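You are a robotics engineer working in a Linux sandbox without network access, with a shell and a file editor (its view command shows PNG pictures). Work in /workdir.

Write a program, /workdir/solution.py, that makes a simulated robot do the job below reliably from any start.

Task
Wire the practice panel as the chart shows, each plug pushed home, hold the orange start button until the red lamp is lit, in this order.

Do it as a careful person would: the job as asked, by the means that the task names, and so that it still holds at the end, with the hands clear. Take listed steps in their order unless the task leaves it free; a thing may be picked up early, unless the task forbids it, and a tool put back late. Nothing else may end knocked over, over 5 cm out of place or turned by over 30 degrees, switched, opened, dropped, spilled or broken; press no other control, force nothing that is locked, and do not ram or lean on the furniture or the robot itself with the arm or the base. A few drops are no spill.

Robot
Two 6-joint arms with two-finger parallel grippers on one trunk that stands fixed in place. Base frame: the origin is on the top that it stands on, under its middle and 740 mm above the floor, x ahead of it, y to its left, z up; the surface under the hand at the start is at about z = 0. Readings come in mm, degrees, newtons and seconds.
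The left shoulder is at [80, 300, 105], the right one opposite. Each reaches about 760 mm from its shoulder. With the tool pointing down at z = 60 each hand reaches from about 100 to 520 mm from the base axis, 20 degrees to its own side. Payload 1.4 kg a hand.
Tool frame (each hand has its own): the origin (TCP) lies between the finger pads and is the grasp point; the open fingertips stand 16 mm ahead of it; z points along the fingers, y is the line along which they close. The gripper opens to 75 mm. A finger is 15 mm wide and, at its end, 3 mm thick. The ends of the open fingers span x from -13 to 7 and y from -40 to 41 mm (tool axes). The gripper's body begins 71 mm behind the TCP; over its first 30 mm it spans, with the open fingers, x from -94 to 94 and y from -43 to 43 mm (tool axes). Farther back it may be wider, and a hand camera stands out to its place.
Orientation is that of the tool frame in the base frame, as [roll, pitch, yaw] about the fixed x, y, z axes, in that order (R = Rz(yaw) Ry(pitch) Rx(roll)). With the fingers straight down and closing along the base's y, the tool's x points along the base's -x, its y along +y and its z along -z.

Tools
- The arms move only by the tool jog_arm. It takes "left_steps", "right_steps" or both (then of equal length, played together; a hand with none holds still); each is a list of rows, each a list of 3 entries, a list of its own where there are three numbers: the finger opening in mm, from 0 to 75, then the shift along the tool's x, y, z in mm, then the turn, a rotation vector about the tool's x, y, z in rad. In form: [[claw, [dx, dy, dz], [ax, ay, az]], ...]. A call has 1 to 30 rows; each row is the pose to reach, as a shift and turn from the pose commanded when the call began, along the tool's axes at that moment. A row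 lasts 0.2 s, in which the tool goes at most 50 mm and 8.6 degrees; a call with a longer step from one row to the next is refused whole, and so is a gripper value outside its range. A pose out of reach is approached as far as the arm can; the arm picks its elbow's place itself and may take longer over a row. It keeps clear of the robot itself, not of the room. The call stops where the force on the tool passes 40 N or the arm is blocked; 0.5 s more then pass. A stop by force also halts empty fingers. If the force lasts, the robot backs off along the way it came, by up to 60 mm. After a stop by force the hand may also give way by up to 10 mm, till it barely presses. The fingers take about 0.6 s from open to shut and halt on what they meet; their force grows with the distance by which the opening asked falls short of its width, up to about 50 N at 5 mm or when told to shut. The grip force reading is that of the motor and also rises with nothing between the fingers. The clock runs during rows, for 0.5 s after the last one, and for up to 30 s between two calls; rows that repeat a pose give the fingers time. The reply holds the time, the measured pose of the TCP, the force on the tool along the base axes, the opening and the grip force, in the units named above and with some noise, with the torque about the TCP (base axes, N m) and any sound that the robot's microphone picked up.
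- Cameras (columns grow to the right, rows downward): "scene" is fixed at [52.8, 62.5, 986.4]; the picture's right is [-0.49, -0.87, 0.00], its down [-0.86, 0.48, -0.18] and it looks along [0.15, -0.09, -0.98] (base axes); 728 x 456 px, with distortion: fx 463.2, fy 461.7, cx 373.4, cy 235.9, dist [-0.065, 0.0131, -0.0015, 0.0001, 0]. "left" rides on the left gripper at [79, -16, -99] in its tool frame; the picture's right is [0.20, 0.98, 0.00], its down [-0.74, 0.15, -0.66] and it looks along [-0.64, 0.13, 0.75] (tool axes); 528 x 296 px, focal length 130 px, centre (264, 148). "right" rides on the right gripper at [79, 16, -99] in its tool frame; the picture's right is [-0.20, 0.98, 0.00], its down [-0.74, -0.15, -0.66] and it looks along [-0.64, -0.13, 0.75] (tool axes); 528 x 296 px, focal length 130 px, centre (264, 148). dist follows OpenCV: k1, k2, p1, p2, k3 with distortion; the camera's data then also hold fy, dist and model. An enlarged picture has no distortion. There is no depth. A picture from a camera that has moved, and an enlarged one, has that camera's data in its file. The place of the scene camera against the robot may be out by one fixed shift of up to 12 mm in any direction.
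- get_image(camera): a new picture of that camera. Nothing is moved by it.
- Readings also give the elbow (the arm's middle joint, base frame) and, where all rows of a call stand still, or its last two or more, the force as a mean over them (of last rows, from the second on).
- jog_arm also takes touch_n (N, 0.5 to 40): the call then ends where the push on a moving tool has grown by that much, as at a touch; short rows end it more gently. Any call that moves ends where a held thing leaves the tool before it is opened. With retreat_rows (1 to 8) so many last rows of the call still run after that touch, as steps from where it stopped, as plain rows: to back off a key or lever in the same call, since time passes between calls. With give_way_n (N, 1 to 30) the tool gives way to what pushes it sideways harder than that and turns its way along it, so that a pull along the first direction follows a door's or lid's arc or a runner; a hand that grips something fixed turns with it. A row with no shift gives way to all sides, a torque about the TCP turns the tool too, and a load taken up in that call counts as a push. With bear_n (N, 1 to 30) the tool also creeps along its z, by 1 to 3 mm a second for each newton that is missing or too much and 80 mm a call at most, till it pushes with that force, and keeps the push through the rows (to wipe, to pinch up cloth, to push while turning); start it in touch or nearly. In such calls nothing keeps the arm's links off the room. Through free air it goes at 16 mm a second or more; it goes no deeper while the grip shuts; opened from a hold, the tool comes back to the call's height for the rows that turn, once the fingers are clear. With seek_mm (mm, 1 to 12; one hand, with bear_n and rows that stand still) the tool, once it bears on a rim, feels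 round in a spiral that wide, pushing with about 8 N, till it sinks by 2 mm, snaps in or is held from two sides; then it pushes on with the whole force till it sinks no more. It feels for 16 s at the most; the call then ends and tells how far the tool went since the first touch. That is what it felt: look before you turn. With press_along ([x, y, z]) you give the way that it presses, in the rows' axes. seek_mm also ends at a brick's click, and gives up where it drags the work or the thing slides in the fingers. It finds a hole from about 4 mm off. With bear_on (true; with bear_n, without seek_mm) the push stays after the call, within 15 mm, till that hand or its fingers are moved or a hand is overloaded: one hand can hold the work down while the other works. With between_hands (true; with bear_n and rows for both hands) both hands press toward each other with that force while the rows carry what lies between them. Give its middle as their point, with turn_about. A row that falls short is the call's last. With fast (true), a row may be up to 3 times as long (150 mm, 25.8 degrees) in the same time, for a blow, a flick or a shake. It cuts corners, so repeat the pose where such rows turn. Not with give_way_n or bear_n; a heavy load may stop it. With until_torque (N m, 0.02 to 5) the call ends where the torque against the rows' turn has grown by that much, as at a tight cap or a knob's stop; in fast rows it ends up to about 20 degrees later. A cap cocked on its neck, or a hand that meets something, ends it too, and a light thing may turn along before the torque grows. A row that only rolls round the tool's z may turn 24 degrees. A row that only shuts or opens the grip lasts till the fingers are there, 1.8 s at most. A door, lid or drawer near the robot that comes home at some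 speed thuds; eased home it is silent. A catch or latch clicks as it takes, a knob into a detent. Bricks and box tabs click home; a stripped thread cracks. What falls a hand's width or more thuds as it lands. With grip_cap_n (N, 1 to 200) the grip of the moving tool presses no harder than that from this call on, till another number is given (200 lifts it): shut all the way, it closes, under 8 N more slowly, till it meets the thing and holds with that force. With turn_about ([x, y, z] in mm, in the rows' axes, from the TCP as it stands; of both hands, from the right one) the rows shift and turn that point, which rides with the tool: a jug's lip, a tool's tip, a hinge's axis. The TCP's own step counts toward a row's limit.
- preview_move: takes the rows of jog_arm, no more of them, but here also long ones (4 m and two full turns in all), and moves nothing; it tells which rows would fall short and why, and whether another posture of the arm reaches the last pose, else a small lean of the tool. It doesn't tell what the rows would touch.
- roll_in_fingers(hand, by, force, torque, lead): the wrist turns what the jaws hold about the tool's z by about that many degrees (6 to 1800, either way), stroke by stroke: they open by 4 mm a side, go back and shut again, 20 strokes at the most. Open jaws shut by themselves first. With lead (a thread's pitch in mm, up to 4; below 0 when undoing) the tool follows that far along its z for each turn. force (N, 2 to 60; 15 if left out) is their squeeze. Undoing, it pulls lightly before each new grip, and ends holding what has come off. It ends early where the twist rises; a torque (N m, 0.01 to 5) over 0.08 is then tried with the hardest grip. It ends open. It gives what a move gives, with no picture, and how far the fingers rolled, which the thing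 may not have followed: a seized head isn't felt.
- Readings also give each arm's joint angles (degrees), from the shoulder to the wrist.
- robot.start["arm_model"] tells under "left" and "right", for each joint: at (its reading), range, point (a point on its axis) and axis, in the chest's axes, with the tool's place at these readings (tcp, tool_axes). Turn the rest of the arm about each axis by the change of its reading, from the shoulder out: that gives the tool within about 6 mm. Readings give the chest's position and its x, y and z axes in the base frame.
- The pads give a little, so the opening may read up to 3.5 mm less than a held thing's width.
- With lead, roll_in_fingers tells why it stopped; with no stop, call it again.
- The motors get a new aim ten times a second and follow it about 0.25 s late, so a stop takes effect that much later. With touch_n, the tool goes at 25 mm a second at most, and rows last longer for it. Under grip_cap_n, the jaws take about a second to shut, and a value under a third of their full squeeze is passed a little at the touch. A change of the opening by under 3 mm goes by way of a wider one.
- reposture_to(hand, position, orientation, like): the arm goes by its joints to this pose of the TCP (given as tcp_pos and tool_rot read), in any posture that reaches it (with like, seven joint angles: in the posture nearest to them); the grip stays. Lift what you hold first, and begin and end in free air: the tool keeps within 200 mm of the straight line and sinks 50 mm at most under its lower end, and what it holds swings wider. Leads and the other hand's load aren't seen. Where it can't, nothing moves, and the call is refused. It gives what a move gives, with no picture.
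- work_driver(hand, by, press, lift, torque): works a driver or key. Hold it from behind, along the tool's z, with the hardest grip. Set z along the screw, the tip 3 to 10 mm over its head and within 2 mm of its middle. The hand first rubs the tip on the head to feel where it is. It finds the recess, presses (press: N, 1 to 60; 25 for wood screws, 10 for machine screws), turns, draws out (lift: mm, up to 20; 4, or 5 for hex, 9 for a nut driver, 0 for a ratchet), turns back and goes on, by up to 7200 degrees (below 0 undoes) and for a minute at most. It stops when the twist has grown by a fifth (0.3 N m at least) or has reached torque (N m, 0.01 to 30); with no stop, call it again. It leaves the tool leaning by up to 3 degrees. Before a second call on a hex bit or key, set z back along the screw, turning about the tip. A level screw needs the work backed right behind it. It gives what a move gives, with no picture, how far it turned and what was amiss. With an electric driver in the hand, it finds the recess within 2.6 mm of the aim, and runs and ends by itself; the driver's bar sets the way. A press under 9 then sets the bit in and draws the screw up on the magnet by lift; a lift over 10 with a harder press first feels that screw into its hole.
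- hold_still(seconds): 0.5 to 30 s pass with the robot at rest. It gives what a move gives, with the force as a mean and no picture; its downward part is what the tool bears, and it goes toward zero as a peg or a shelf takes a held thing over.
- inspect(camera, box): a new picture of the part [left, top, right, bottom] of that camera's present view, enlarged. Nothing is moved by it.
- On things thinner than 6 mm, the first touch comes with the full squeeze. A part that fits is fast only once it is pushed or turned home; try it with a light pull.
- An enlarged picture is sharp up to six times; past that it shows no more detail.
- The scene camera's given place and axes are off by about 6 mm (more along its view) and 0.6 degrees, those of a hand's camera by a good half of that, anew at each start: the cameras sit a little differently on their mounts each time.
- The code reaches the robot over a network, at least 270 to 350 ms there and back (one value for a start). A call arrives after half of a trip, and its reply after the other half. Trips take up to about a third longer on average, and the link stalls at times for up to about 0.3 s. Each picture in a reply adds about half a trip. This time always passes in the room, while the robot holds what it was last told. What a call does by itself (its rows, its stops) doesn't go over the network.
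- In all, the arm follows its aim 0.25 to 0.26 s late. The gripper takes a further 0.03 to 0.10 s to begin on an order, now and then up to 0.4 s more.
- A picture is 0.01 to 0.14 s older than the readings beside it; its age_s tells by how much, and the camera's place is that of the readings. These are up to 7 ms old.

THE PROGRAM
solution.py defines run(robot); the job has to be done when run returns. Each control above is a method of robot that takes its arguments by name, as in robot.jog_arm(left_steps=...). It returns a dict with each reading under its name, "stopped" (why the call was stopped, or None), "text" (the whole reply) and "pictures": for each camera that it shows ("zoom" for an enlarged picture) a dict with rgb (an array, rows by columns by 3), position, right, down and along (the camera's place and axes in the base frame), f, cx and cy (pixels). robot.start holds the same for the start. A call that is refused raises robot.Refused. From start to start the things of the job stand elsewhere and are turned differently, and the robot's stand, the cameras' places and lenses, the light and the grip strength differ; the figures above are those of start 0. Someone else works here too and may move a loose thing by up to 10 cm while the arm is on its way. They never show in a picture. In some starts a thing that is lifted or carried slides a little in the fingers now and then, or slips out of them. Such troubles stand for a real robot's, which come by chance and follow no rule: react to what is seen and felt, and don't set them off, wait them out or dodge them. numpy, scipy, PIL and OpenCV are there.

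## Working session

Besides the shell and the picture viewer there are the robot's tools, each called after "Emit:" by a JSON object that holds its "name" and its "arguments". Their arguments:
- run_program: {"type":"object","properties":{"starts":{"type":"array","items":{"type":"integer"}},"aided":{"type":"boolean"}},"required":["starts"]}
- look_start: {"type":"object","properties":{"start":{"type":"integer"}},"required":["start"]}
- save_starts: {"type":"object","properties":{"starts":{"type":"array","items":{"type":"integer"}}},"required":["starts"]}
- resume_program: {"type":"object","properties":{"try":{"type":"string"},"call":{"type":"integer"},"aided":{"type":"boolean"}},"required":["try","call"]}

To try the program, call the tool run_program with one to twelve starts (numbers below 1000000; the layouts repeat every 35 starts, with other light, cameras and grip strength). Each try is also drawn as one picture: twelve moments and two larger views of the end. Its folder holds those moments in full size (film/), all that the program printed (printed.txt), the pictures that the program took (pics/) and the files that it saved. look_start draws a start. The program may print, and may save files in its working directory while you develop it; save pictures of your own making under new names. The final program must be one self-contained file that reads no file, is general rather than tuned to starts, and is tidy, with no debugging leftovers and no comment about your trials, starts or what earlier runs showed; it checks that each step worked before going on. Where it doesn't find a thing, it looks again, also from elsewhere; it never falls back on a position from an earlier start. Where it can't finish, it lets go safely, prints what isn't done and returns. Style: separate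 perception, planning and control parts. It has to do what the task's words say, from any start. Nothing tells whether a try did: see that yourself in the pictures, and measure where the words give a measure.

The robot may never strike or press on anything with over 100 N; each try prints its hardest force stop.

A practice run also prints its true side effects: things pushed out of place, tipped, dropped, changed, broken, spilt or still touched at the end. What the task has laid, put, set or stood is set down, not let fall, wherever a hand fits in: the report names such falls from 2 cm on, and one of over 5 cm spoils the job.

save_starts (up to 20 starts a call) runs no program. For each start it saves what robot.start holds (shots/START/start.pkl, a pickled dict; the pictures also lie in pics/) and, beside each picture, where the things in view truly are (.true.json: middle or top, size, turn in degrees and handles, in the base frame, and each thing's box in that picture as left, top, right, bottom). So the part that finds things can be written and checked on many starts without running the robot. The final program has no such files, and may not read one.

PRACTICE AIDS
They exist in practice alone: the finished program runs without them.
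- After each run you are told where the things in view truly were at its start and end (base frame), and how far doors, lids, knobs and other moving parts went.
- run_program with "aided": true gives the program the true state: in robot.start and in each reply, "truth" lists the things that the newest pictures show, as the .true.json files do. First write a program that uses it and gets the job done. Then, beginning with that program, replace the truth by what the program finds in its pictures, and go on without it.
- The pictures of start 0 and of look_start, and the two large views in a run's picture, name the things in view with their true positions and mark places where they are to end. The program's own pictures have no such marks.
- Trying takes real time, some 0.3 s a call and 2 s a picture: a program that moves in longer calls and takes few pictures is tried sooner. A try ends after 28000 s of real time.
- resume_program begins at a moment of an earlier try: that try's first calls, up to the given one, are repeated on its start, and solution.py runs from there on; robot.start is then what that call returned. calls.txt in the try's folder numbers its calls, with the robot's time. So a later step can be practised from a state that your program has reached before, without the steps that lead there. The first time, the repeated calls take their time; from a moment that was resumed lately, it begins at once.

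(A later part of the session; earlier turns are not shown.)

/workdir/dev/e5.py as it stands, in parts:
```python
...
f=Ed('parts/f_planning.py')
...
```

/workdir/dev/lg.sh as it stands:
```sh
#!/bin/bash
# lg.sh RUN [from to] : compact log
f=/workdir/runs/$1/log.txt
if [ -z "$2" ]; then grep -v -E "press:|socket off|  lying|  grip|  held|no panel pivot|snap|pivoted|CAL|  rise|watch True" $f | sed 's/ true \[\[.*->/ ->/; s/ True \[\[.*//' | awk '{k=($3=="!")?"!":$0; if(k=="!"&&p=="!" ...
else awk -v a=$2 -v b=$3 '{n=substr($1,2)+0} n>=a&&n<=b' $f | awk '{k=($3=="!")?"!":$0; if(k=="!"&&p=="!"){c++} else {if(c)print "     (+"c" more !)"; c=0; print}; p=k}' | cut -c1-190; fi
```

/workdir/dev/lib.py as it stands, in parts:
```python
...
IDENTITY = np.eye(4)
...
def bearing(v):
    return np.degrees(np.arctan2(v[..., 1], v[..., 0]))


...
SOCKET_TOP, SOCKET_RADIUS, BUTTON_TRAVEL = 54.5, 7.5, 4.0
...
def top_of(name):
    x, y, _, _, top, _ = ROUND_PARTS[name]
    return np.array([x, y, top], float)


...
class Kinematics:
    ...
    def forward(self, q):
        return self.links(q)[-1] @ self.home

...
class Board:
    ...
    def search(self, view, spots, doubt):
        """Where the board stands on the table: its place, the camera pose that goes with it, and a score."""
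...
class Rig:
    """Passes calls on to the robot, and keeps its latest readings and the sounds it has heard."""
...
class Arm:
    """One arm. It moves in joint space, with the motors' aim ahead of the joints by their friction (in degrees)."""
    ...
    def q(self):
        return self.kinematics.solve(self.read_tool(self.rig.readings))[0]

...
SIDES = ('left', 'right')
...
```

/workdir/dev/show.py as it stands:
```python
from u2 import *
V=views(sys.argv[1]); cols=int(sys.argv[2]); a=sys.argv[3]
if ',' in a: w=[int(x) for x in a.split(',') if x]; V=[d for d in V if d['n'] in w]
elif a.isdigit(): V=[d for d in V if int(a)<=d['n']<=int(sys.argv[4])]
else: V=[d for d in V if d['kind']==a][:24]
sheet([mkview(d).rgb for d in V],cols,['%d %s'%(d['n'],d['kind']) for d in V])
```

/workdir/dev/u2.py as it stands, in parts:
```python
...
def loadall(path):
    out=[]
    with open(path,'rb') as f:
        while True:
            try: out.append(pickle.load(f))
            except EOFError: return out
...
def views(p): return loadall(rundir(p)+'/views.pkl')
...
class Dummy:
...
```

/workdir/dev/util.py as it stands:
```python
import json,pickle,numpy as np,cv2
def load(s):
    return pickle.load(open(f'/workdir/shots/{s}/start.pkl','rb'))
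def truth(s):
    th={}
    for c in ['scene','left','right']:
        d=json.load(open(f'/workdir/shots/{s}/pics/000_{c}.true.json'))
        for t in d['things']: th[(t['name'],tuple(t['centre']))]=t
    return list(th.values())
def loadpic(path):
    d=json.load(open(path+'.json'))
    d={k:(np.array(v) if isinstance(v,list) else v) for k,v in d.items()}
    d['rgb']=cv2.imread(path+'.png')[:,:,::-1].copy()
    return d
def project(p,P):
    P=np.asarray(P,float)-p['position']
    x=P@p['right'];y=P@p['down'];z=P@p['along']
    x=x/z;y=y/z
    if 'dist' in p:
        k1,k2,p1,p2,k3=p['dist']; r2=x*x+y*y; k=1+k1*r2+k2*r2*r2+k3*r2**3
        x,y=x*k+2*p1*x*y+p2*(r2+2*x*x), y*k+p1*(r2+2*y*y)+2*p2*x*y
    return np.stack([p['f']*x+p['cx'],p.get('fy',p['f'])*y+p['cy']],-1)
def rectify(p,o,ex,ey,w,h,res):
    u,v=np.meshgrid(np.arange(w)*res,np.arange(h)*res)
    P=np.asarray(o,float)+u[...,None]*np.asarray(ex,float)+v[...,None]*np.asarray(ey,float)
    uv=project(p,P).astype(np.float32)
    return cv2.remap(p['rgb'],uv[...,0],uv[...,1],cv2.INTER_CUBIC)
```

```bash
cd /workdir && dev/lg.sh 033_start139 402 470 | grep -v "  rise" | cut -c1-200 | head -60; dev/lg.sh 033_start139 538 544;  dev/lg.sh 033_start139 590 604; cd dev; python show.py 033_start139 4 402,413,426,431,432,446,447,460,461,463,597,599,600,637,639,641
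```

```text
[402 846s] STEP blue [[77, -231, 6, -97, 0]] true [[77, -232, 6, 83, 0], [-52, -75, 63, -131, 90]] -> ('right', 'right', '0 V', [77, -231], 'cost 74.1 grasp 5.4 open 27 angle 89')
[404 855s]   lying [75, -231, 5, -97, -1] others 0 true [[77, -232, 6, 83, 0], [-52, -75, 63, -131, 90]]
[407 859s]   lying [76, -232, 6, -97, -1] others 0 true [[77, -232, 6, 83, 0], [-52, -75, 63, -131, 90]]
[410 866s]   press: lead [0.7 0.3 4.1] at [  79.6 -216.9   18.7] F [1.5 0.6 5.2] T [-0.02, -0.03, 0.03]
[411 867s]   press: lead [ 0.6 -0.9  8.3] at [  80.  -217.8   18.2] F [-2.2  0.   7. ] T [-0.06, -0.08, 0.02]
[412 869s]   grip ang 89.9 back 23.0 sunk 0.0 at [  80.9 -217.2   17.4]
[412 869s]   grip: lean 8 open 27 cost 5.4
[414 872s]   held ang 89.8 back 26.5 sunk -0.5 y-0.1 b0.97 p0.81 v1 gap 11.0
[416 879s]   no panel pivot
[419 889s]   press: lead [9.2 1.3 4.5] at [  84.4 -127.8   78.8] F [ 3.2  0.6 -0.7] T [0.02, -0.11, 0.04]
[420 891s]   press: lead [9.1 0.3 4.5] at [  77.2 -127.2   78.9] F [3.  1.3 0.2] T [-0.04, -0.02, 0.02]
[421 893s]   press: lead [ 0.7 -0.  -0.4] at [  77.2 -127.2   80.2] F [3.5 1.4 1.2] T [0.02, 0.03, 0.0]
[425 899s]   held ang 38.0 back 27.6 sunk 6.3 y-0.0 b0.74 p0.90 v1 gap 11.2
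[425 899s] pivoted [  88.1 -129.   128.1] [[101, -128, 99, 45, 86], [-52, -75, 63, -131, 90]]
[429 914s]   watch True eye [ 55.  239.3 162.8] side 0.66 holder az -161
[431 914s]   socket off [  5.7 -17.8  22.7] lean 3.9 ang 35.9 back 28.3 sunk 6.8 y-0.0 b0.67 p0.43 v2 | err [-0.2 -0.3  0.1] truelean 5
[436 922s]   socket off [ 1.9 -6.8  3.7] lean 2.2 ang 34.1 back 28.7 sunk 6.1 y-0.1 b0.80 p0.85 v2 | err [ 0.  -0.3  0.2] truelean 2
[441 929s]   socket off [ 0.9 -4.2  0.5] lean 1.2 ang 34.2 back 28.7 sunk 6.1 y-0.1 b0.79 p0.85 v2 | err [-0.   0.4  0. ] truelean 1
[446 935s]   socket off [ 0.2 -4.7  0.5] lean 2.8 ang 34.4 back 28.6 sunk 6.1 y-0.1 b0.79 p0.95 v2 | err [0.4 0.5 0.9] truelean 3
[451 942s]   socket off [-0.4 -1.5  6.2] lean 0.3 ang 34.1 back 28.8 sunk 6.2 y-0.1 b0.81 p0.85 v2 | err [0.5 0.4 0.7] truelean 0
[456 948s]   socket off [ 1.  -0.3  1.3] lean 0.3 ang 34.1 back 28.7 sunk 6.1 y-0.1 b0.83 p0.70 v2 | err [-0.  -0.4  0.8] truelean 0
[457 954s]   press: lead [ 4.   7.6 16.2] at [-60.4 118.4 102.4] F [  2.7 -18.4  -0.9] T [0.61, -0.02, 0.57]
[459 954s]   socket off [ 0.1  0.1 -5.6] lean 0.6 ang 33.9 back 28.8 sunk 6.0 y-0.1 b0.84 p0.30 v2 | err [0.1 0.4 0.9] truelean 1
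[460 960s]   press: lead [19.8 35.1 51.7] at [-61.2 119.9  95.6] F [  5.1 -15.3   6.8] T [0.77, -0.14, 0.58]
[461 963s]   press: lead [31.2 58.9 75.8] at [-61.9 121.   93.5] F [  4.4 -18.   13. ] T [1.16, -0.27, 0.79]
[462 967s]   press: lead [0.6 2.9 8.8] at [-59.6 118.9  96.7] F [  3.3 -10.2  -0.3] T [0.29, -0.01, 0.48]
[463 967s] PUSH FAILED 4.6 [[-48, 123, 67, 66, 88], [-53, -73, 63, -127, 84]]
[464 970s]   press: lead [-0.1 -2.7 -2.5] at [-60.2 113.9 118.2] F [  3.5 -14.4  -6.3] T [0.62, -0.03, 0.58]
[467 971s]   socket off [-0.9 -6.9 10.6] lean 2.9 ang 34.0 back 28.6 sunk 6.1 y-0.0 b0.81 p0.85 v2 | err [0.2 0.4 0.1] truelean 3
[539 1093s]   watch True eye [-47.1 270.4 110. ] side 0.89 holder az -164
[541 1093s]   socket off [  5.  -12.4  29.5] lean 4.2 ang 35.2 back 28.5 sunk 5.6 y-0.0 b0.80 p0.00 v2 | err [-0.5  0.4  0.9] truelean 4
[542 1098s]   ! ['stopped in row 6 (right hand): the arm was blocked; cp is now the measured one']
[542 1098s]   (raise) the right hand met something
[543 1100s] PLUG_IN FAILED
[590 1184s]   press: lead [ 5.5  6.6 14. ] at [-61.4 119.1 102.4] F [  3.  -12.1   0.8] T [0.25, -0.01, 0.41]
[592 1184s]   socket off [ 0.1  0.1 -5.7] lean 1.1 ang 35.8 back 28.5 sunk 5.9 y-0.1 b0.84 p0.30 v2 | err [-0.1 -0.5  0.8] truelean 1
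[593 1190s]   press: lead [19.1 35.2 49.3] at [-61.3 119.8  91.8] F [  3.2 -12.8   8.6] T [0.45, -0.18, 0.42]
[594 1193s]   ! ['right hand out of reach, approached as far as the arm can: row 11 (row 11: the arm would m', 'heard: snap']
[594 1193s]   press: lead [32.7 53.5 71.8] at [-62.3 120.3  88.7] F [  4.  -16.3  15.6] T [0.8, -0.17, 0.52]
[595 1196s]   press: lead [1.2 2.3 5.1] at [-59.4 118.9  92.5] F [ 2.1 -9.6 -1.1] T [0.18, 0.02, 0.35]
[596 1196s]   rise after push 0.7 [[-48, 123, 63, 64, 88], [-53, -73, 65, -127, 84]]
[600 1202s]   rise 0.0
[600 1202s]   rise -0.7
[600 1202s] INSERTED 0 V True [[-48, 122, 63, 65, 89], [-53, -73, 65, -127, 83]]
[602 1217s]   ! ['right hand out of reach, approached as far as the arm can: row 27 (row 27: the arm would m', 'heard: pop']
```

View /workdir/dev/v.png

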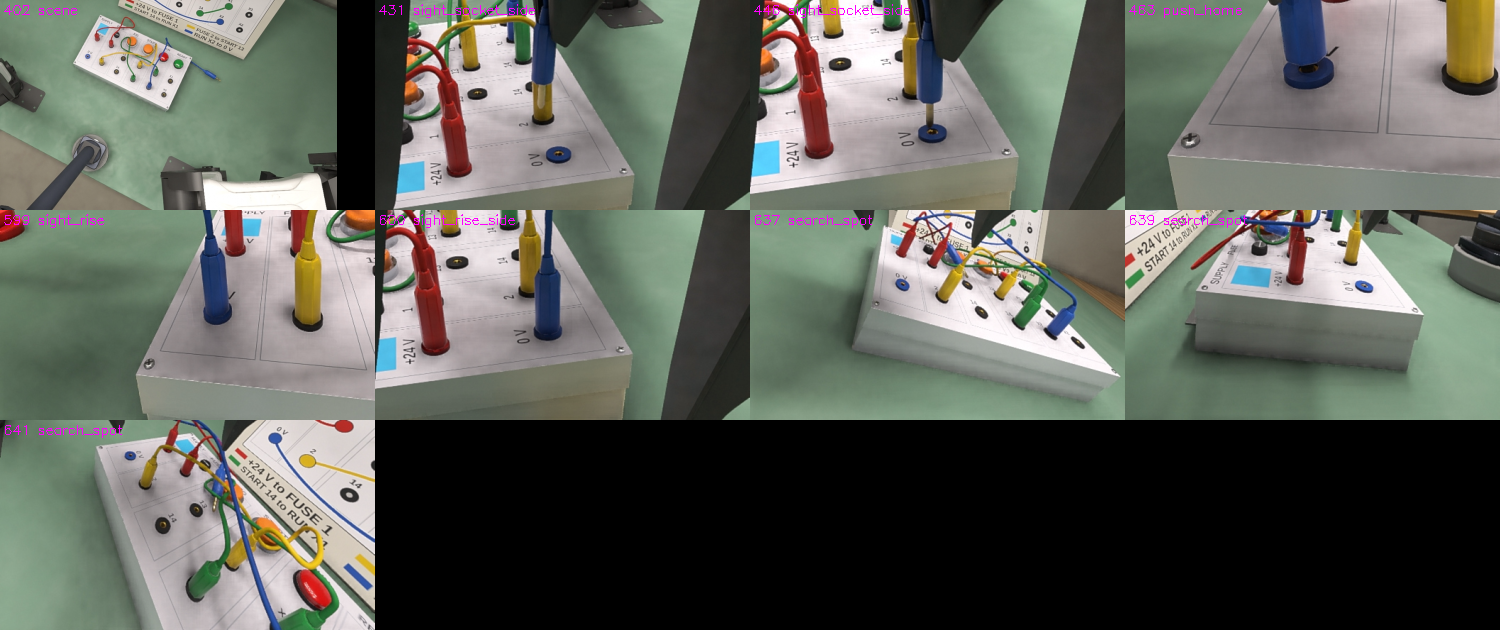

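```bash
cd /workdir && dev/lg.sh 033_start134 146 164 | cut -c1-200; dev/lg.sh 033_start137 606 726 | grep -v "socket off" | cut -c1-170; cd dev; python show.py 033_start134 3 146 160; cp v.png v1.png; python show.py 033_start137 4 613,615,617,620,621,625,626,627,709,711,712,716,719,720,725,726
```

```text
[146 292s] STEP blue [[31, -285, 6, -69, 1], [6, -288, 6, -97, 1]] true [[5, -288, 6, 84, 2], [31, -286, 6, 111, 0]] -> ('right', 'right', 'RUN X2', [6, -288], 'cost 70.7 grasp 7.1 open 27 a
[148 301s]   lying [4, -289, 6, -96, 0] others 1 true [[5, -288, 6, 84, 2], [31, -286, 6, 111, 0]]
[151 305s]   lying [5, -289, 6, -96, 0] others 1 true [[5, -288, 6, 84, 2], [31, -286, 6, 111, 0]]
[156 314s]   press: lead [-11.5  -5.2  10.4] at [  -3.  -277.7   24.8] F [0.1 0.8 9.4] T [0.03, -0.08, 0.01]
[157 316s]   press: lead [-14.4  -7.9  15.4] at [  -2.6 -277.6   24.6] F [-0.9  0.8 11.3] T [0.07, -0.15, 0.01]
[158 317s]   ! ['stopped in row 1 (right hand): the force on the tool passed its limit at 40 N (the reading']
[158 317s]   grip ang 75.3 back 23.0 sunk -0.0 at [  -3.6 -283.1   33.1]
[158 317s]   grip: lean 8 open 27 cost 6.6
[159 320s]   (raise) the blue plug is not in the fingers
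[160 321s]   (raise) the right arm cannot reach its goal
[160 321s]   (raise) the right arm cannot reach its goal
[161 322s]   ! ['right hand out of reach, approached as far as the arm can: row 1 (row 1: joint 4 at its en']
[164 328s] STEP blue [[-8, -293, 6, -102, 1], [33, -286, 6, -65, 1]] true [[-9, -294, 6, 78, 1], [33, -286, 6, 115, 0]] -> ('right', 'right', 'RUN X2', [-8, -293], 'cost 66.8 grasp 3.1 open 
[611 1222s]   press: lead [ 4.6 -2.6  7.3] at [ -0.6  79.  100.8] F [ 0.9 -1.2  4. ] T [0.02, -0.01, 0.05]
[614 1228s]   press: lead [ 28.2 -18.6  32. ] at [ 1.7 80.6 90.9] F [-2.7  1.  14. ] T [-0.08, -0.34, 0.06]
[615 1232s]   ! ['heard: snap']
[615 1232s]   press: lead [ 46.5 -31.4  42.4] at [-0.3 82.4 85.1] F [-0.2  0.4 20.7] T [-0.16, -0.45, 0.01]
[616 1235s]   press: lead [ 0.4 -0.2  0.1] at [ 2.2 78.8 90.9] F [-0.9  1.6  2.1] T [-0.05, -0.15, 0.02]
[617 1235s]   rise after push 1.7 [[13, 76, 64, 125, 88], [12, 122, 63, 150, 90]]
[621 1240s]   rise 2.3
[621 1240s]   rise 3.5
[621 1240s] INSERTED FUSE 1 False [[12, 77, 65, 125, 88], [12, 122, 63, 150, 90]]
[623 1252s] CHECK FUSE 1
[625 1258s]   rise 2.1
[627 1263s]   rise 3.3
[627 1263s]   examined ('FUSE 1',) 2.7 [[12, 77, 65, 125, 88], [12, 122, 63, 150, 90]]
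[637 1282s]   grip ang 30.0 back 23.0 sunk 3.0 at [ 5.9 70.3 86.2]
[638 1284s]   ! ['heard: pop']
[638 1284s]   press: lead [-0.2  0.2 -3.2] at [  5.7  70.5 108.1] F [-0.1 -0.3 -2.7] T [0.02, -0.02, 0.02]
[640 1286s]   held ang 30.0 back 20.2 sunk 1.9 y-0.0 b0.68 p0.84 v1 gap 11.0
[640 1286s] UNPLUGGED ('FUSE 1', np.float64(2.7120739205621724)) [[12, 76, 92, 126, 90], [12, 122, 63, 150, 90]]
[643 1292s]   watch True eye [-249.4  137.8  171.6] side 0.80 holder az -148
[677 1340s] SWEPT [[4, 78, 80, 127, 89], [12, 122, 63, 150, 90]]
[710 1380s]   press: lead [ 2.7  5.4 12.2] at [ 4.3 70.4 94.7] F [-0.2  1.7  4.2] T [-0.06, 0.01, -0.04]
[713 1386s]   press: lead [17.3 27.4 42.1] at [ 7.4 71.  85.6] F [-1.9 -1.5 11.8] T [0.07, -0.09, -0.01]
[714 1390s]   ! ['heard: snap']
[714 1390s]   press: lead [32.5 51.2 64.1] at [ 3.9 69.3 79.4] F [ 0.9  0.1 19.3] T [0.04, -0.15, -0.01]
[715 1394s]   press: lead [0. 0. 0.] at [ 9.1 71.4 85.3] F [-0.6 -1.7 -1.4] T [0.14, -0.09, 0.0]
[716 1394s]   rise after push 0.7 [[13, 77, 63, 128, 88], [12, 122, 63, 150, 90]]
[720 1398s]   rise 1.9
[720 1398s]   rise 3.1
[720 1398s] INSERTED FUSE 1 False [[13, 76, 64, 129, 88], [12, 122, 63, 150, 90]]
[720 1398s]   (raise) the red plug is not home in socket FUSE 1
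[722 1410s] CHECK FUSE 1
[724 1416s]   rise 1.3
[726 1421s]   rise 1.0
[726 1421s]   examined ('FUSE 1',) 1.2 [[13, 76, 64, 129, 88], [12, 122, 63, 150, 90]]
```

View /workdir/dev/v1.png

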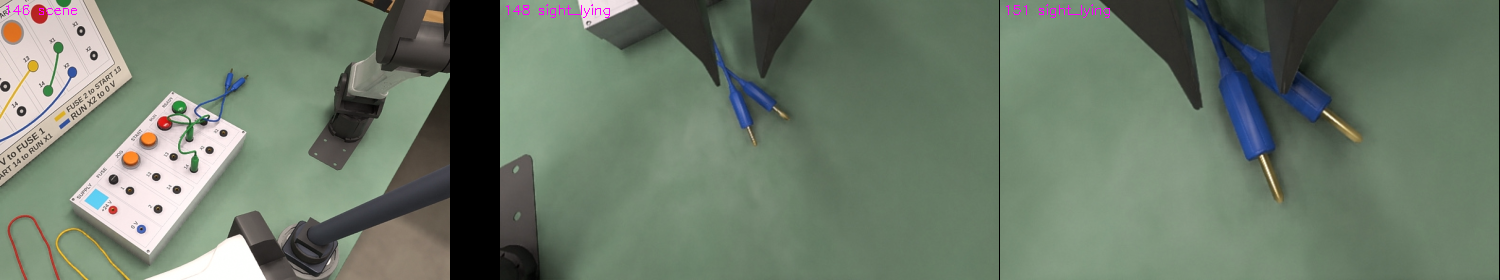

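View /workdir/dev/v.png

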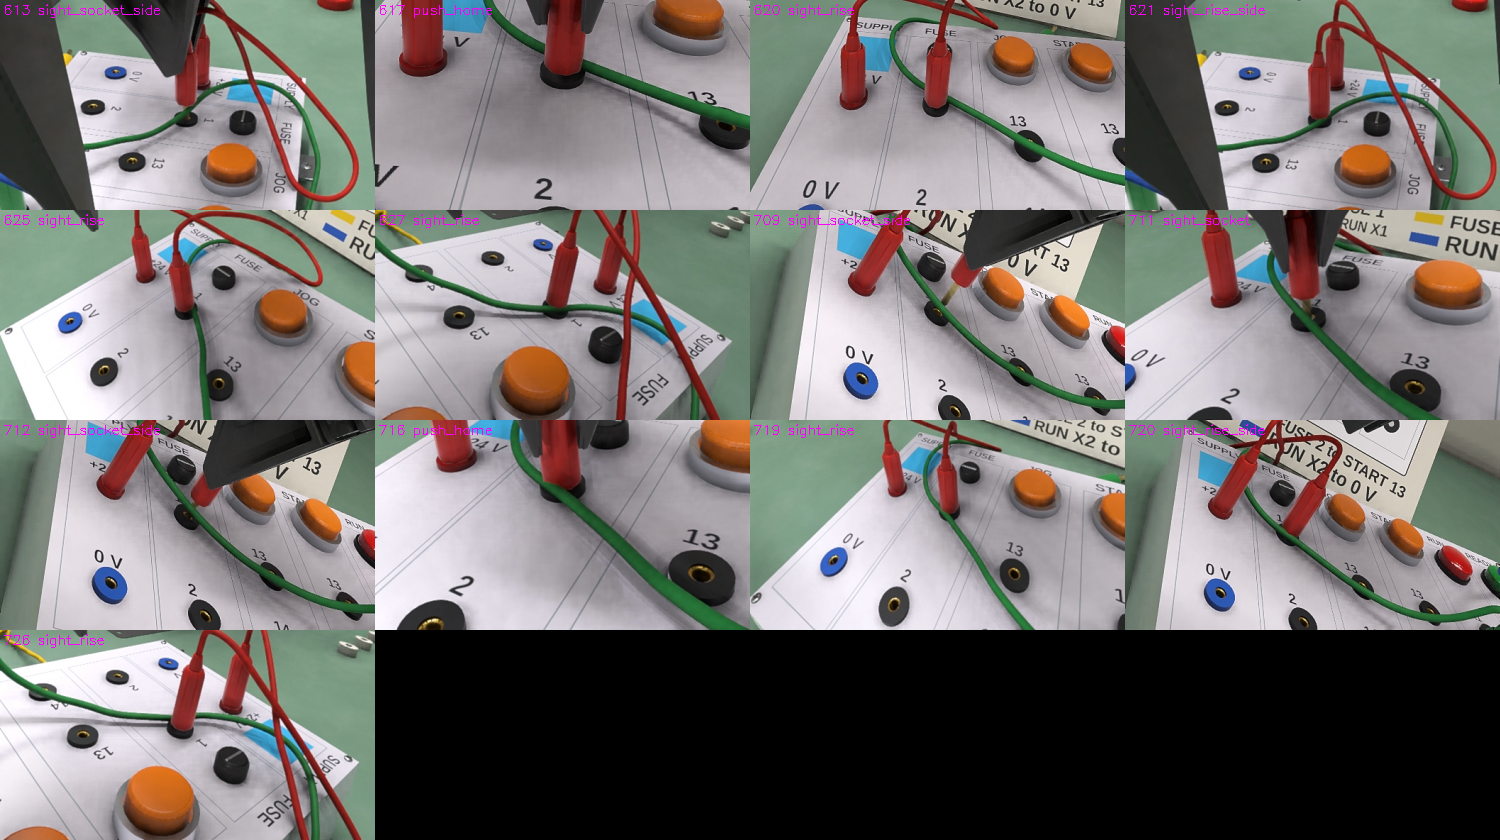

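```bash
cd /workdir/dev && cat > t35.py <<'EOF'
from u2 import *
import re
rows=[]
for p in sorted(glob.glob('/workdir/runs/03[13]_start*')+glob.glob('/workdir/runs/026_start*')):
    L=open(p+'/log.txt').read().split('\n')
    for i,l in enumerate(L):
        if '  grip ang' in l:
            pr=[x for x in L[i-3:i] if 'press:' in x]
            if len(pr)<2: continue
            a=[float(x) for x in re.findall(r'-?\d+\.?\d*',pr[0].split('lead')[1])]
            b=[float(x) for x in re.findall(r'-?\d+\.?\d*',pr[1].split('lead')[1])]
            nxt=[x for x in L[i+1:i+5] if 'held' in x or 'raise' in x or 'DRAG' in x][:1]
            rows.append((a[2],np.hypot(a[0],a[1]),b[5],os.path.basename(p),l.split(']')[0],nxt))
R=np.array([r[:3] for r in rows]); print(len(R),np.percentile(R,[5,50,90,95,99],axis=0))
for r in sorted(rows,key=lambda r:-r[0])[:16]: print('%.1f %.1f %.1f'%r[:3],*r[3:])
print()
for r in sorted(rows,key=lambda r:-r[1])[:8]: print('%.1f %.1f %.1f'%r[:3],*r[3:])
print([ (r[3],r[4],'%.1f %.1f %.1f'%r[:3]) for r in rows if r[5] and 'raise' in r[5][0]])
EOF
python t35.py; cat t20.py
```

```text
332 [[ 0.9  0.1 16.1]
 [ 4.1  0.9 18.1]
 [ 6.6  2.1 20.5]
 [ 7.7  2.5 21.4]
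 [ 9.8  3.7 67.5]]
14.9 2.5 22.5 033_start133 [149 308s ['[153 321s]   (raise) the left arm cannot reach its goal']
10.5 3.7 75.9 031_start24 [415 838s ['[417 840s]   held ang 87.7 back 23.8 sunk 3.5 y-0.0 b0.75 p0.35 v1 gap 11.2']
10.4 12.6 24.6 033_start134 [158 317s ['[159 320s]   (raise) the blue plug is not in the fingers']
10.0 2.5 20.2 026_start6 [153 353s ['[155 356s]   held None gap 11.1']
9.5 2.4 22.7 031_start26 [42 90s ["[43 95s]   ! ['stopped in row 6 (right hand): the held thing left the tool; cp is now the measured one']"]
9.3 2.8 18.6 031_start19 [107 235s ['[112 251s] DRAGGED True [[-10, -220, 6, 32, 0], [-8, -75, 63, -141, 89]]']
9.2 3.6 20.5 026_start6 [116 253s ['[118 255s]   held None gap 10.2']
9.1 1.4 19.8 031_start26 [156 334s ['[158 336s]   held ang 105.0 back 25.6 sunk 1.7 y0.0 b0.69 p0.95 v1 gap 11.2']
9.1 1.1 17.9 033_start137 [865 1699s []
8.8 3.4 21.7 031_start26 [61 131s ['[66 146s] DRAGGED True [[-138, -174, 6, -171, 0], [-90, -214, 6, 176, 0]]']
8.7 2.9 30.0 026_start9 [404 833s ['[406 835s]   held ang 83.2 back 27.0 sunk 5.9 y0.0 b0.76 p0.55 v1 gap 10.9']
8.3 2.0 20.0 033_start116 [221 458s ['[226 473s] DRAGGED True [[-31, -220, 6, -161, 0], [61, -304, 6, -141, 0]]']
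8.3 2.4 21.4 033_start137 [185 414s ['[190 429s] DRAGGED True [[-73, -289, 6, 172, 0], [-122, -340, 6, -179, 0]]']
8.2 1.7 67.4 026_start6 [634 1336s ['[636 1338s]   held None gap 11.0']
8.0 3.8 20.8 026_start9 [94 193s ['[96 195s]   held ang 73.8 back 21.6 sunk 2.6 y-0.0 b0.85 p0.86 v1 gap 11.1']
8.0 2.5 21.5 033_start129 [633 1267s ['[638 1282s] DRAGGED True [[-111, -274, 6, 48, 0], [-52, -75, 63, -171, 90]]']

10.4 12.6 24.6 033_start134 [158 317s ['[159 320s]   (raise) the blue plug is not in the fingers']
8.0 3.8 20.8 026_start9 [94 193s ['[96 195s]   held ang 73.8 back 21.6 sunk 2.6 y-0.0 b0.85 p0.86 v1 gap 11.1']
7.2 3.8 20.6 026_start22 [697 1618s ['[699 1620s]   held ang 104.9 back 26.7 sunk 4.8 y-0.0 b0.79 p0.53 v1 gap 11.2']
10.5 3.7 75.9 031_start24 [415 838s ['[417 840s]   held ang 87.7 back 23.8 sunk 3.5 y-0.0 b0.75 p0.35 v1 gap 11.2']
9.2 3.6 20.5 026_start6 [116 253s ['[118 255s]   held None gap 10.2']
8.8 3.4 21.7 031_start26 [61 131s ['[66 146s] DRAGGED True [[-138, -174, 6, -171, 0], [-90, -214, 6, 176, 0]]']
4.1 3.2 19.5 031_start27 [101 222s ['[106 235s] DRAGGED True [[-144, 21, 7, -109, 1], [-52, -25, 63, -149, 90]]']
6.6 3.2 19.4 026_start9 [540 1151s ['[542 1154s]   held ang 119.0 back 21.2 sunk 6.2 y0.0 b0.50 p0.38 v1 gap 11.1']
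[('031_start20', '[277 558s', '2.0 1.4 19.4'), ('033_start133', '[149 308s', '14.9 2.5 22.5'), ('033_start134', '[158 317s', '10.4 12.6 24.6')]
from u2 import *
V=views(sys.argv[1]); last=None
for d in V:
    s=[(c,np.round(p[:3,3]).astype(int).tolist(),round(p[2,3]-SOCKET_TOP,1)) for c in d['true'] for p in d['true'][c] if p[2,2]<-0.99 and abs(p[2,3]-SOCKET_TOP)<8 and min(length(p[:2,3]-np.array(x)) for x in SOCKETS.values())<2]
    hi=[x for x in s if x[2]>1]
    if hi!=last: print(d['n'],d['kind'],hi)
    last=hi
```

```bash
cd /workdir/dev && cat > t36.py <<'EOF'
from u2 import *
import re
A=[];B=[];T=[]
for p in sorted(glob.glob('/workdir/runs/03[13]_start*')):
    L=open(p+'/log.txt').read().split('\n'); cur=[]
    for l in L:
        if re.search(r'\]   rise (-?\d|None)',l): cur.append(l.split()[-1])
        elif 'INSERTED' in l:
            v=[float(x) for x in cur if x!='None']; A.append((np.mean(v) if v else 9,cur,os.path.basename(p),l[:40])); cur=[]
        elif 'LOOKED' in l: B+=cur; cur=[]
        elif 'examined' in l: print(os.path.basename(p),l[:60],cur); cur=[]
    V=[d for d in loadall(p+'/views.pkl') if d['true']['red']][-1]
    T+=[round(q[2,3]-SOCKET_TOP,2) for c in V['true'] for q in V['true'][c] if q[2,2]<-0.99]
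print(len(A),np.percentile([a[0] for a in A],[0,5,50,90,95,99]))
for a in sorted(A,key=lambda a:-a[0])[:10]: print(a)
b=np.array([float(x) for x in B if x!='None']); print(len(B),len(b),np.percentile(b,[0,5,50,90,95,99,100]))
print(np.unique(T,return_counts=True))
EOF
python t36.py
```

```text
031_start16 [442 958s]   examined ('FUSE 1',) -0.6 [[12, 76, 63, 112, 90 ['-0.6']Traceback (most recent call last):
  File "/workdir/dev/t36.py", line 12, in <module>
    V=[d for d in loadall(p+'/views.pkl') if d['true']['red']][-1]
      ~~~~~~~~~~~~~~~~~~~~~~~~~~~~~~~~~~~~~~~~~~~~~~~~~~~~~~~~^^^^
IndexError: list index out of range
```

```bash
cd /workdir/dev && sed -i "s/V=\[d for d in loadall(p+'\/views.pkl') if d\['true'\]\['red'\]\]\[-1\]/V=loadall(p+'\/views.pkl')[-1]/" t36.py && python t36.py
```

```text
031_start16 [442 958s]   examined ('FUSE 1',) -0.6 [[12, 76, 63, 112, 90 ['-0.6']
033_start136 [213 540s]   examined ('START 14',) None [[-8, -75, 63, -122 ['None', 'None', 'None', 'None']
033_start136 [426 1104s]   examined ('START 14',) None [[-8, -75, 63, -12 ['None', 'None', 'None', 'None']
033_start137 [627 1263s]   examined ('FUSE 1',) 2.7 [[12, 77, 65, 125, 88 ['2.1', '3.3']
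033_start137 [726 1421s]   examined ('FUSE 1',) 1.2 [[13, 76, 64, 129, 88 ['1.3', '1.0']
033_start138 [432 864s]   examined ('FUSE 1',) -0.7 [[12, 76, 63, 156, 89 ['-0.7']
033_start139 [632 1283s]   examined ('0 V',) None [[28, 34, 64, 50, 24],  ['None', 'None', 'None', 'None']
191 [-1.4 -0.8 -0.3  0.5  0.7  3. ]
(np.float64(3.5999999999999996), ['-1.4', '8.6'], '033_start138', '[428 845s] INSERTED FUSE 1 False [[12, 7')
(np.float64(3.5), ['-0.4', '7.4'], '031_start16', '[438 938s] INSERTED FUSE 1 False [[12, 7')
(np.float64(2.9), ['2.3', '3.5'], '033_start137', '[621 1240s] INSERTED FUSE 1 False [[12, ')
(np.float64(2.5), ['1.9', '3.1'], '033_start137', '[720 1398s] INSERTED FUSE 1 False [[13, ')
(np.float64(1.1), ['1.1', '1.1'], '031_start24', '[80 163s] INSERTED RUN X1 True [[-8, -75')
(np.float64(0.95), ['1.2', '0.7'], '031_start17', '[84 172s] INSERTED RUN X1 True [[-8, -75')
(np.float64(0.95), ['1.4', '0.5'], '033_start133', '[134 269s] INSERTED START 14 True []')
(np.float64(0.9), ['0.9', '0.9'], '033_start129', '[79 166s] INSERTED RUN X1 True [[-8, -75')
(np.float64(0.8), ['1.0', '0.6'], '031_start18', '[105 235s] INSERTED RUN X1 True [[-125, ')
(np.float64(0.75), ['1.2', '0.3'], '031_start19', '[159 339s] INSERTED START 14 True [[-52,')
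346 318 [-4.  -2.6 -0.9  0.6  1.   1.8  4.5]
(array([ 0.5,  1.5, 36.5]), array([170,   1,   1]))
```

```bash
cd /workdir/dev && cat > t37.py <<'EOF'
from u2 import *
import re
def wrap(a): return (a+180)%360-180
for p in sorted(glob.glob('/workdir/runs/03[13]_start*')+glob.glob('/workdir/runs/026_start*')):
    run=os.path.basename(p); V=[d for d in views(run) if d.get('colour')=='blue' and d.get('held') is not None and d['kind'] in('sight_held','pivot','sight_socket') and 'RUN X2' in d['seated']]
    if not V: continue
    s=int(run.split('start')[1])%35; robot=Dummy(); robot.start=pickle.load(open(f'/workdir/shots/{s}/start.pkl','rb')); rig=Rig(robot)
    K={n:Arm(rig,n,IDENTITY).kinematics for n in SIDES}
    A=top_of('RUN X2'); W=None; out=[]
    for i,d in enumerate(V):
        if W is None or d['n']-last['n']>12: W=wrap(bearing(A-d['tool'][:3,3])-bearing(d['tool'][:3,1])-90); out.append('| %d:%s %d'%(d['n'],d['arm'][0],W))
        else:
            T=K[d['arm']].forward(np.linspace(last['q'],d['q'],30)); az=np.unwrap(bearing(T[:,:3,1]),period=360)
            W+=wrap(bearing(A-d['tool'][:3,3])-bearing(A-last['tool'][:3,3]))-(az[-1]-az[0])
            if d['kind']!=last['kind'] and d['kind']!='sight_held': out.append('%s %d az%d'%(d['kind'][:7],W,bearing(d['tool'][:3,0])))
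        last=d
    L=[l for l in open(p+'/log.txt') if 'press:' in l and V[0]['n']<int(l[1:].split()[0])<=V[-1]['n']+3]
    F=[[float(x) for x in re.findall(r'-?\d+\.?\d*',l.split('lead')[1])] for l in L]
    F=[f for f in F if abs(f[4]-122)<25 and abs(f[3]+48)<25]
    print(run,*out,' Fy',[f[7] for f in F[:3]])
EOF
python t37.py
```

```text
026_start1 | 489:l -127 pivot -12 az89 sight_s -277 az-169  Fy [-2.4, -0.6, 0.7]
026_start12 | 509:r -168 pivot -19 az-174 | 524:r -25 sight_s 70 az-159  Fy [2.9, -1.5, 1.0]
026_start13 | 528:r 45 | 558:l -134 pivot -148 az179 pivot -228 az173 sight_s -268 az-179  Fy [0.2, -1.1, 0.2]
026_start22 | 476:r -164 pivot 32 az95 sight_s 81 az-170  Fy [0.7, 0.2, 2.0]
026_start23 | 422:l -145 pivot -13 az89 sight_s -289 az-159  Fy [0.0, 0.5, 0.3]
026_start3 | 471:r -155 pivot -21 az-173 sight_s 72 az-159  Fy [0.1, 0.1, -0.4]
026_start4 | 422:r -178 pivot -15 az179 sight_s 72 az-159  Fy [-2.0, -0.4, -2.9]
026_start5 | 636:r -151 pivot -16 az179 sight_s 71 az-160  Fy [3.2, 0.1, -0.8]
026_start6 | 574:r -149 pivot -21 az-174 sight_s 72 az-160  Fy [2.0, -2.5, -0.2]
026_start7 | 452:r -158 pivot -17 az179 sight_s 81 az-169  Fy [1.2, 0.2, -0.7]
026_start9 | 542:r -111 | 563:l -15 pivot -9 az90 sight_s -277 az-169  Fy [-0.7, -1.2, -0.2]
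031_start14 | 427:r -164 pivot -21 az-174 sight_s 60 az-150  Fy [1.3, -2.1, -1.5]
031_start16 | 458:l -8 | 481:l -106 pivot -11 az91 sight_s -258 az169  Fy [0.0, -1.8, 0.1]
031_start17 | 427:r -144 pivot -16 az-179 sight_s 72 az-159  Fy [-1.0, -0.1, 0.5]
031_start18 | 474:r -161 pivot -16 az179 sight_s 72 az-160  Fy [1.2, 2.1, -2.5]
031_start19 | 483:r -147 pivot -22 az-174 sight_s 70 az-159  Fy [-1.9, 1.3, 0.6]
031_start20 | 470:r -160 pivot 31 az96 sight_s 80 az-170  Fy [0.6, -0.8, 1.4]
031_start21 | 442:r -143 pivot -20 az-174 sight_s 72 az-159  Fy [-1.4, 0.6, 3.4]
031_start22 | 568:r -144 pivot -21 az-174 sight_s 72 az-159  Fy [0.4, -0.7, 1.8]
031_start24 | 493:r -160 pivot -24 az107 sight_s -278 az-170  Fy [0.5, 2.5, 1.8]
031_start25 | 622:r -154 pivot -23 az108 sight_s -280 az-168  Fy [-0.1, -0.3, -1.1]
031_start26 | 679:r -141 pivot 29 az96 sight_s 82 az-170  Fy [1.0, 0.5, 3.9]
031_start27 | 701:r -148 pivot -23 az-173 sight_s 70 az-159  Fy [-0.5, 0.2, 1.7]
033_start114 | 418:l -10 | 440:l -108 pivot -11 az89 sight_s -277 az-169  Fy [0.6, -0.3, -0.9]
033_start115 | 458:r -162 pivot -16 az-179 sight_s 71 az-160  Fy [2.9, -1.4, 0.8]
033_start116 | 587:r -155 pivot -20 az-174 pivot -136 az-89 sight_s 27 az-119  Fy [3.3, 1.8, 2.5]
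033_start127 | 427:r -123 pivot 30 az95 sight_s 81 az-170  Fy [0.2, -0.2, -0.2]
033_start128 | 717:l -117 pivot -14 az96 sight_s -290 az-159  Fy [0.7, -0.2, -2.0]
033_start129 | 653:r -135 | 671:r -61 pivot -16 az179 sight_s 72 az-159  Fy [0.8, -0.9, -1.9]
033_start133 | 450:r -162 pivot -21 az-174 sight_s 71 az-159  Fy [2.5, 2.1, -0.4]
033_start134 | 476:r -166 pivot -16 az179 sight_s 71 az-159  Fy [1.3, -2.2, -2.4]
033_start137 | 742:r -169 pivot -21 az-174 sight_s 20 az-110  Fy [1.4, 3.0, 2.1]
033_start138 | 447:r -170 pivot -18 az179 sight_s 70 az-159  Fy [1.1, -0.2, 0.6]
033_start139 | 414:r -138 pivot -16 az-179 sight_s 71 az-156 | 540:r 70 | 750:r -107 pivot -16 az-179 sight_s 72 az-159  Fy [-18.4, -15.3, -18.0]
```

```bash
cd /workdir && ls && wc -l parts/*.py dev/hooks.py && cat build.py
```

```text
build.py
dev
parts
parts_v1
parts_v2
parts_v3
parts_v4
parts_v5
pics
runs
shots
solution.py
src
start0
   150 parts/a_geometry.py
   198 parts/b_models.py
   173 parts/c_pictures.py
   170 parts/d_panel.py
   279 parts/e_plugs.py
   363 parts/f_planning.py
   173 parts/g_control.py
   440 parts/h_skills.py
   343 parts/i_job.py
   128 dev/hooks.py
  2417 total
import glob,sys
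def text(upto='z'):
    return '\n\n'.join(open(f).read().rstrip('\n')+'\n' for f in sorted(glob.glob('/workdir/parts/*.py')) if f.split('/')[-1][0]<=upto)
if __name__=='__main__':
    t=text(); open('/workdir/dev/lib.py','w').write(t)
    if len(sys.argv)>1:
        if sys.argv[1]=='final': open('/workdir/solution.py','w').write(t)
        else: open('/workdir/solution.py','w').write(t+'\n\n'+open('/workdir/dev/'+sys.argv[1]).read())
```

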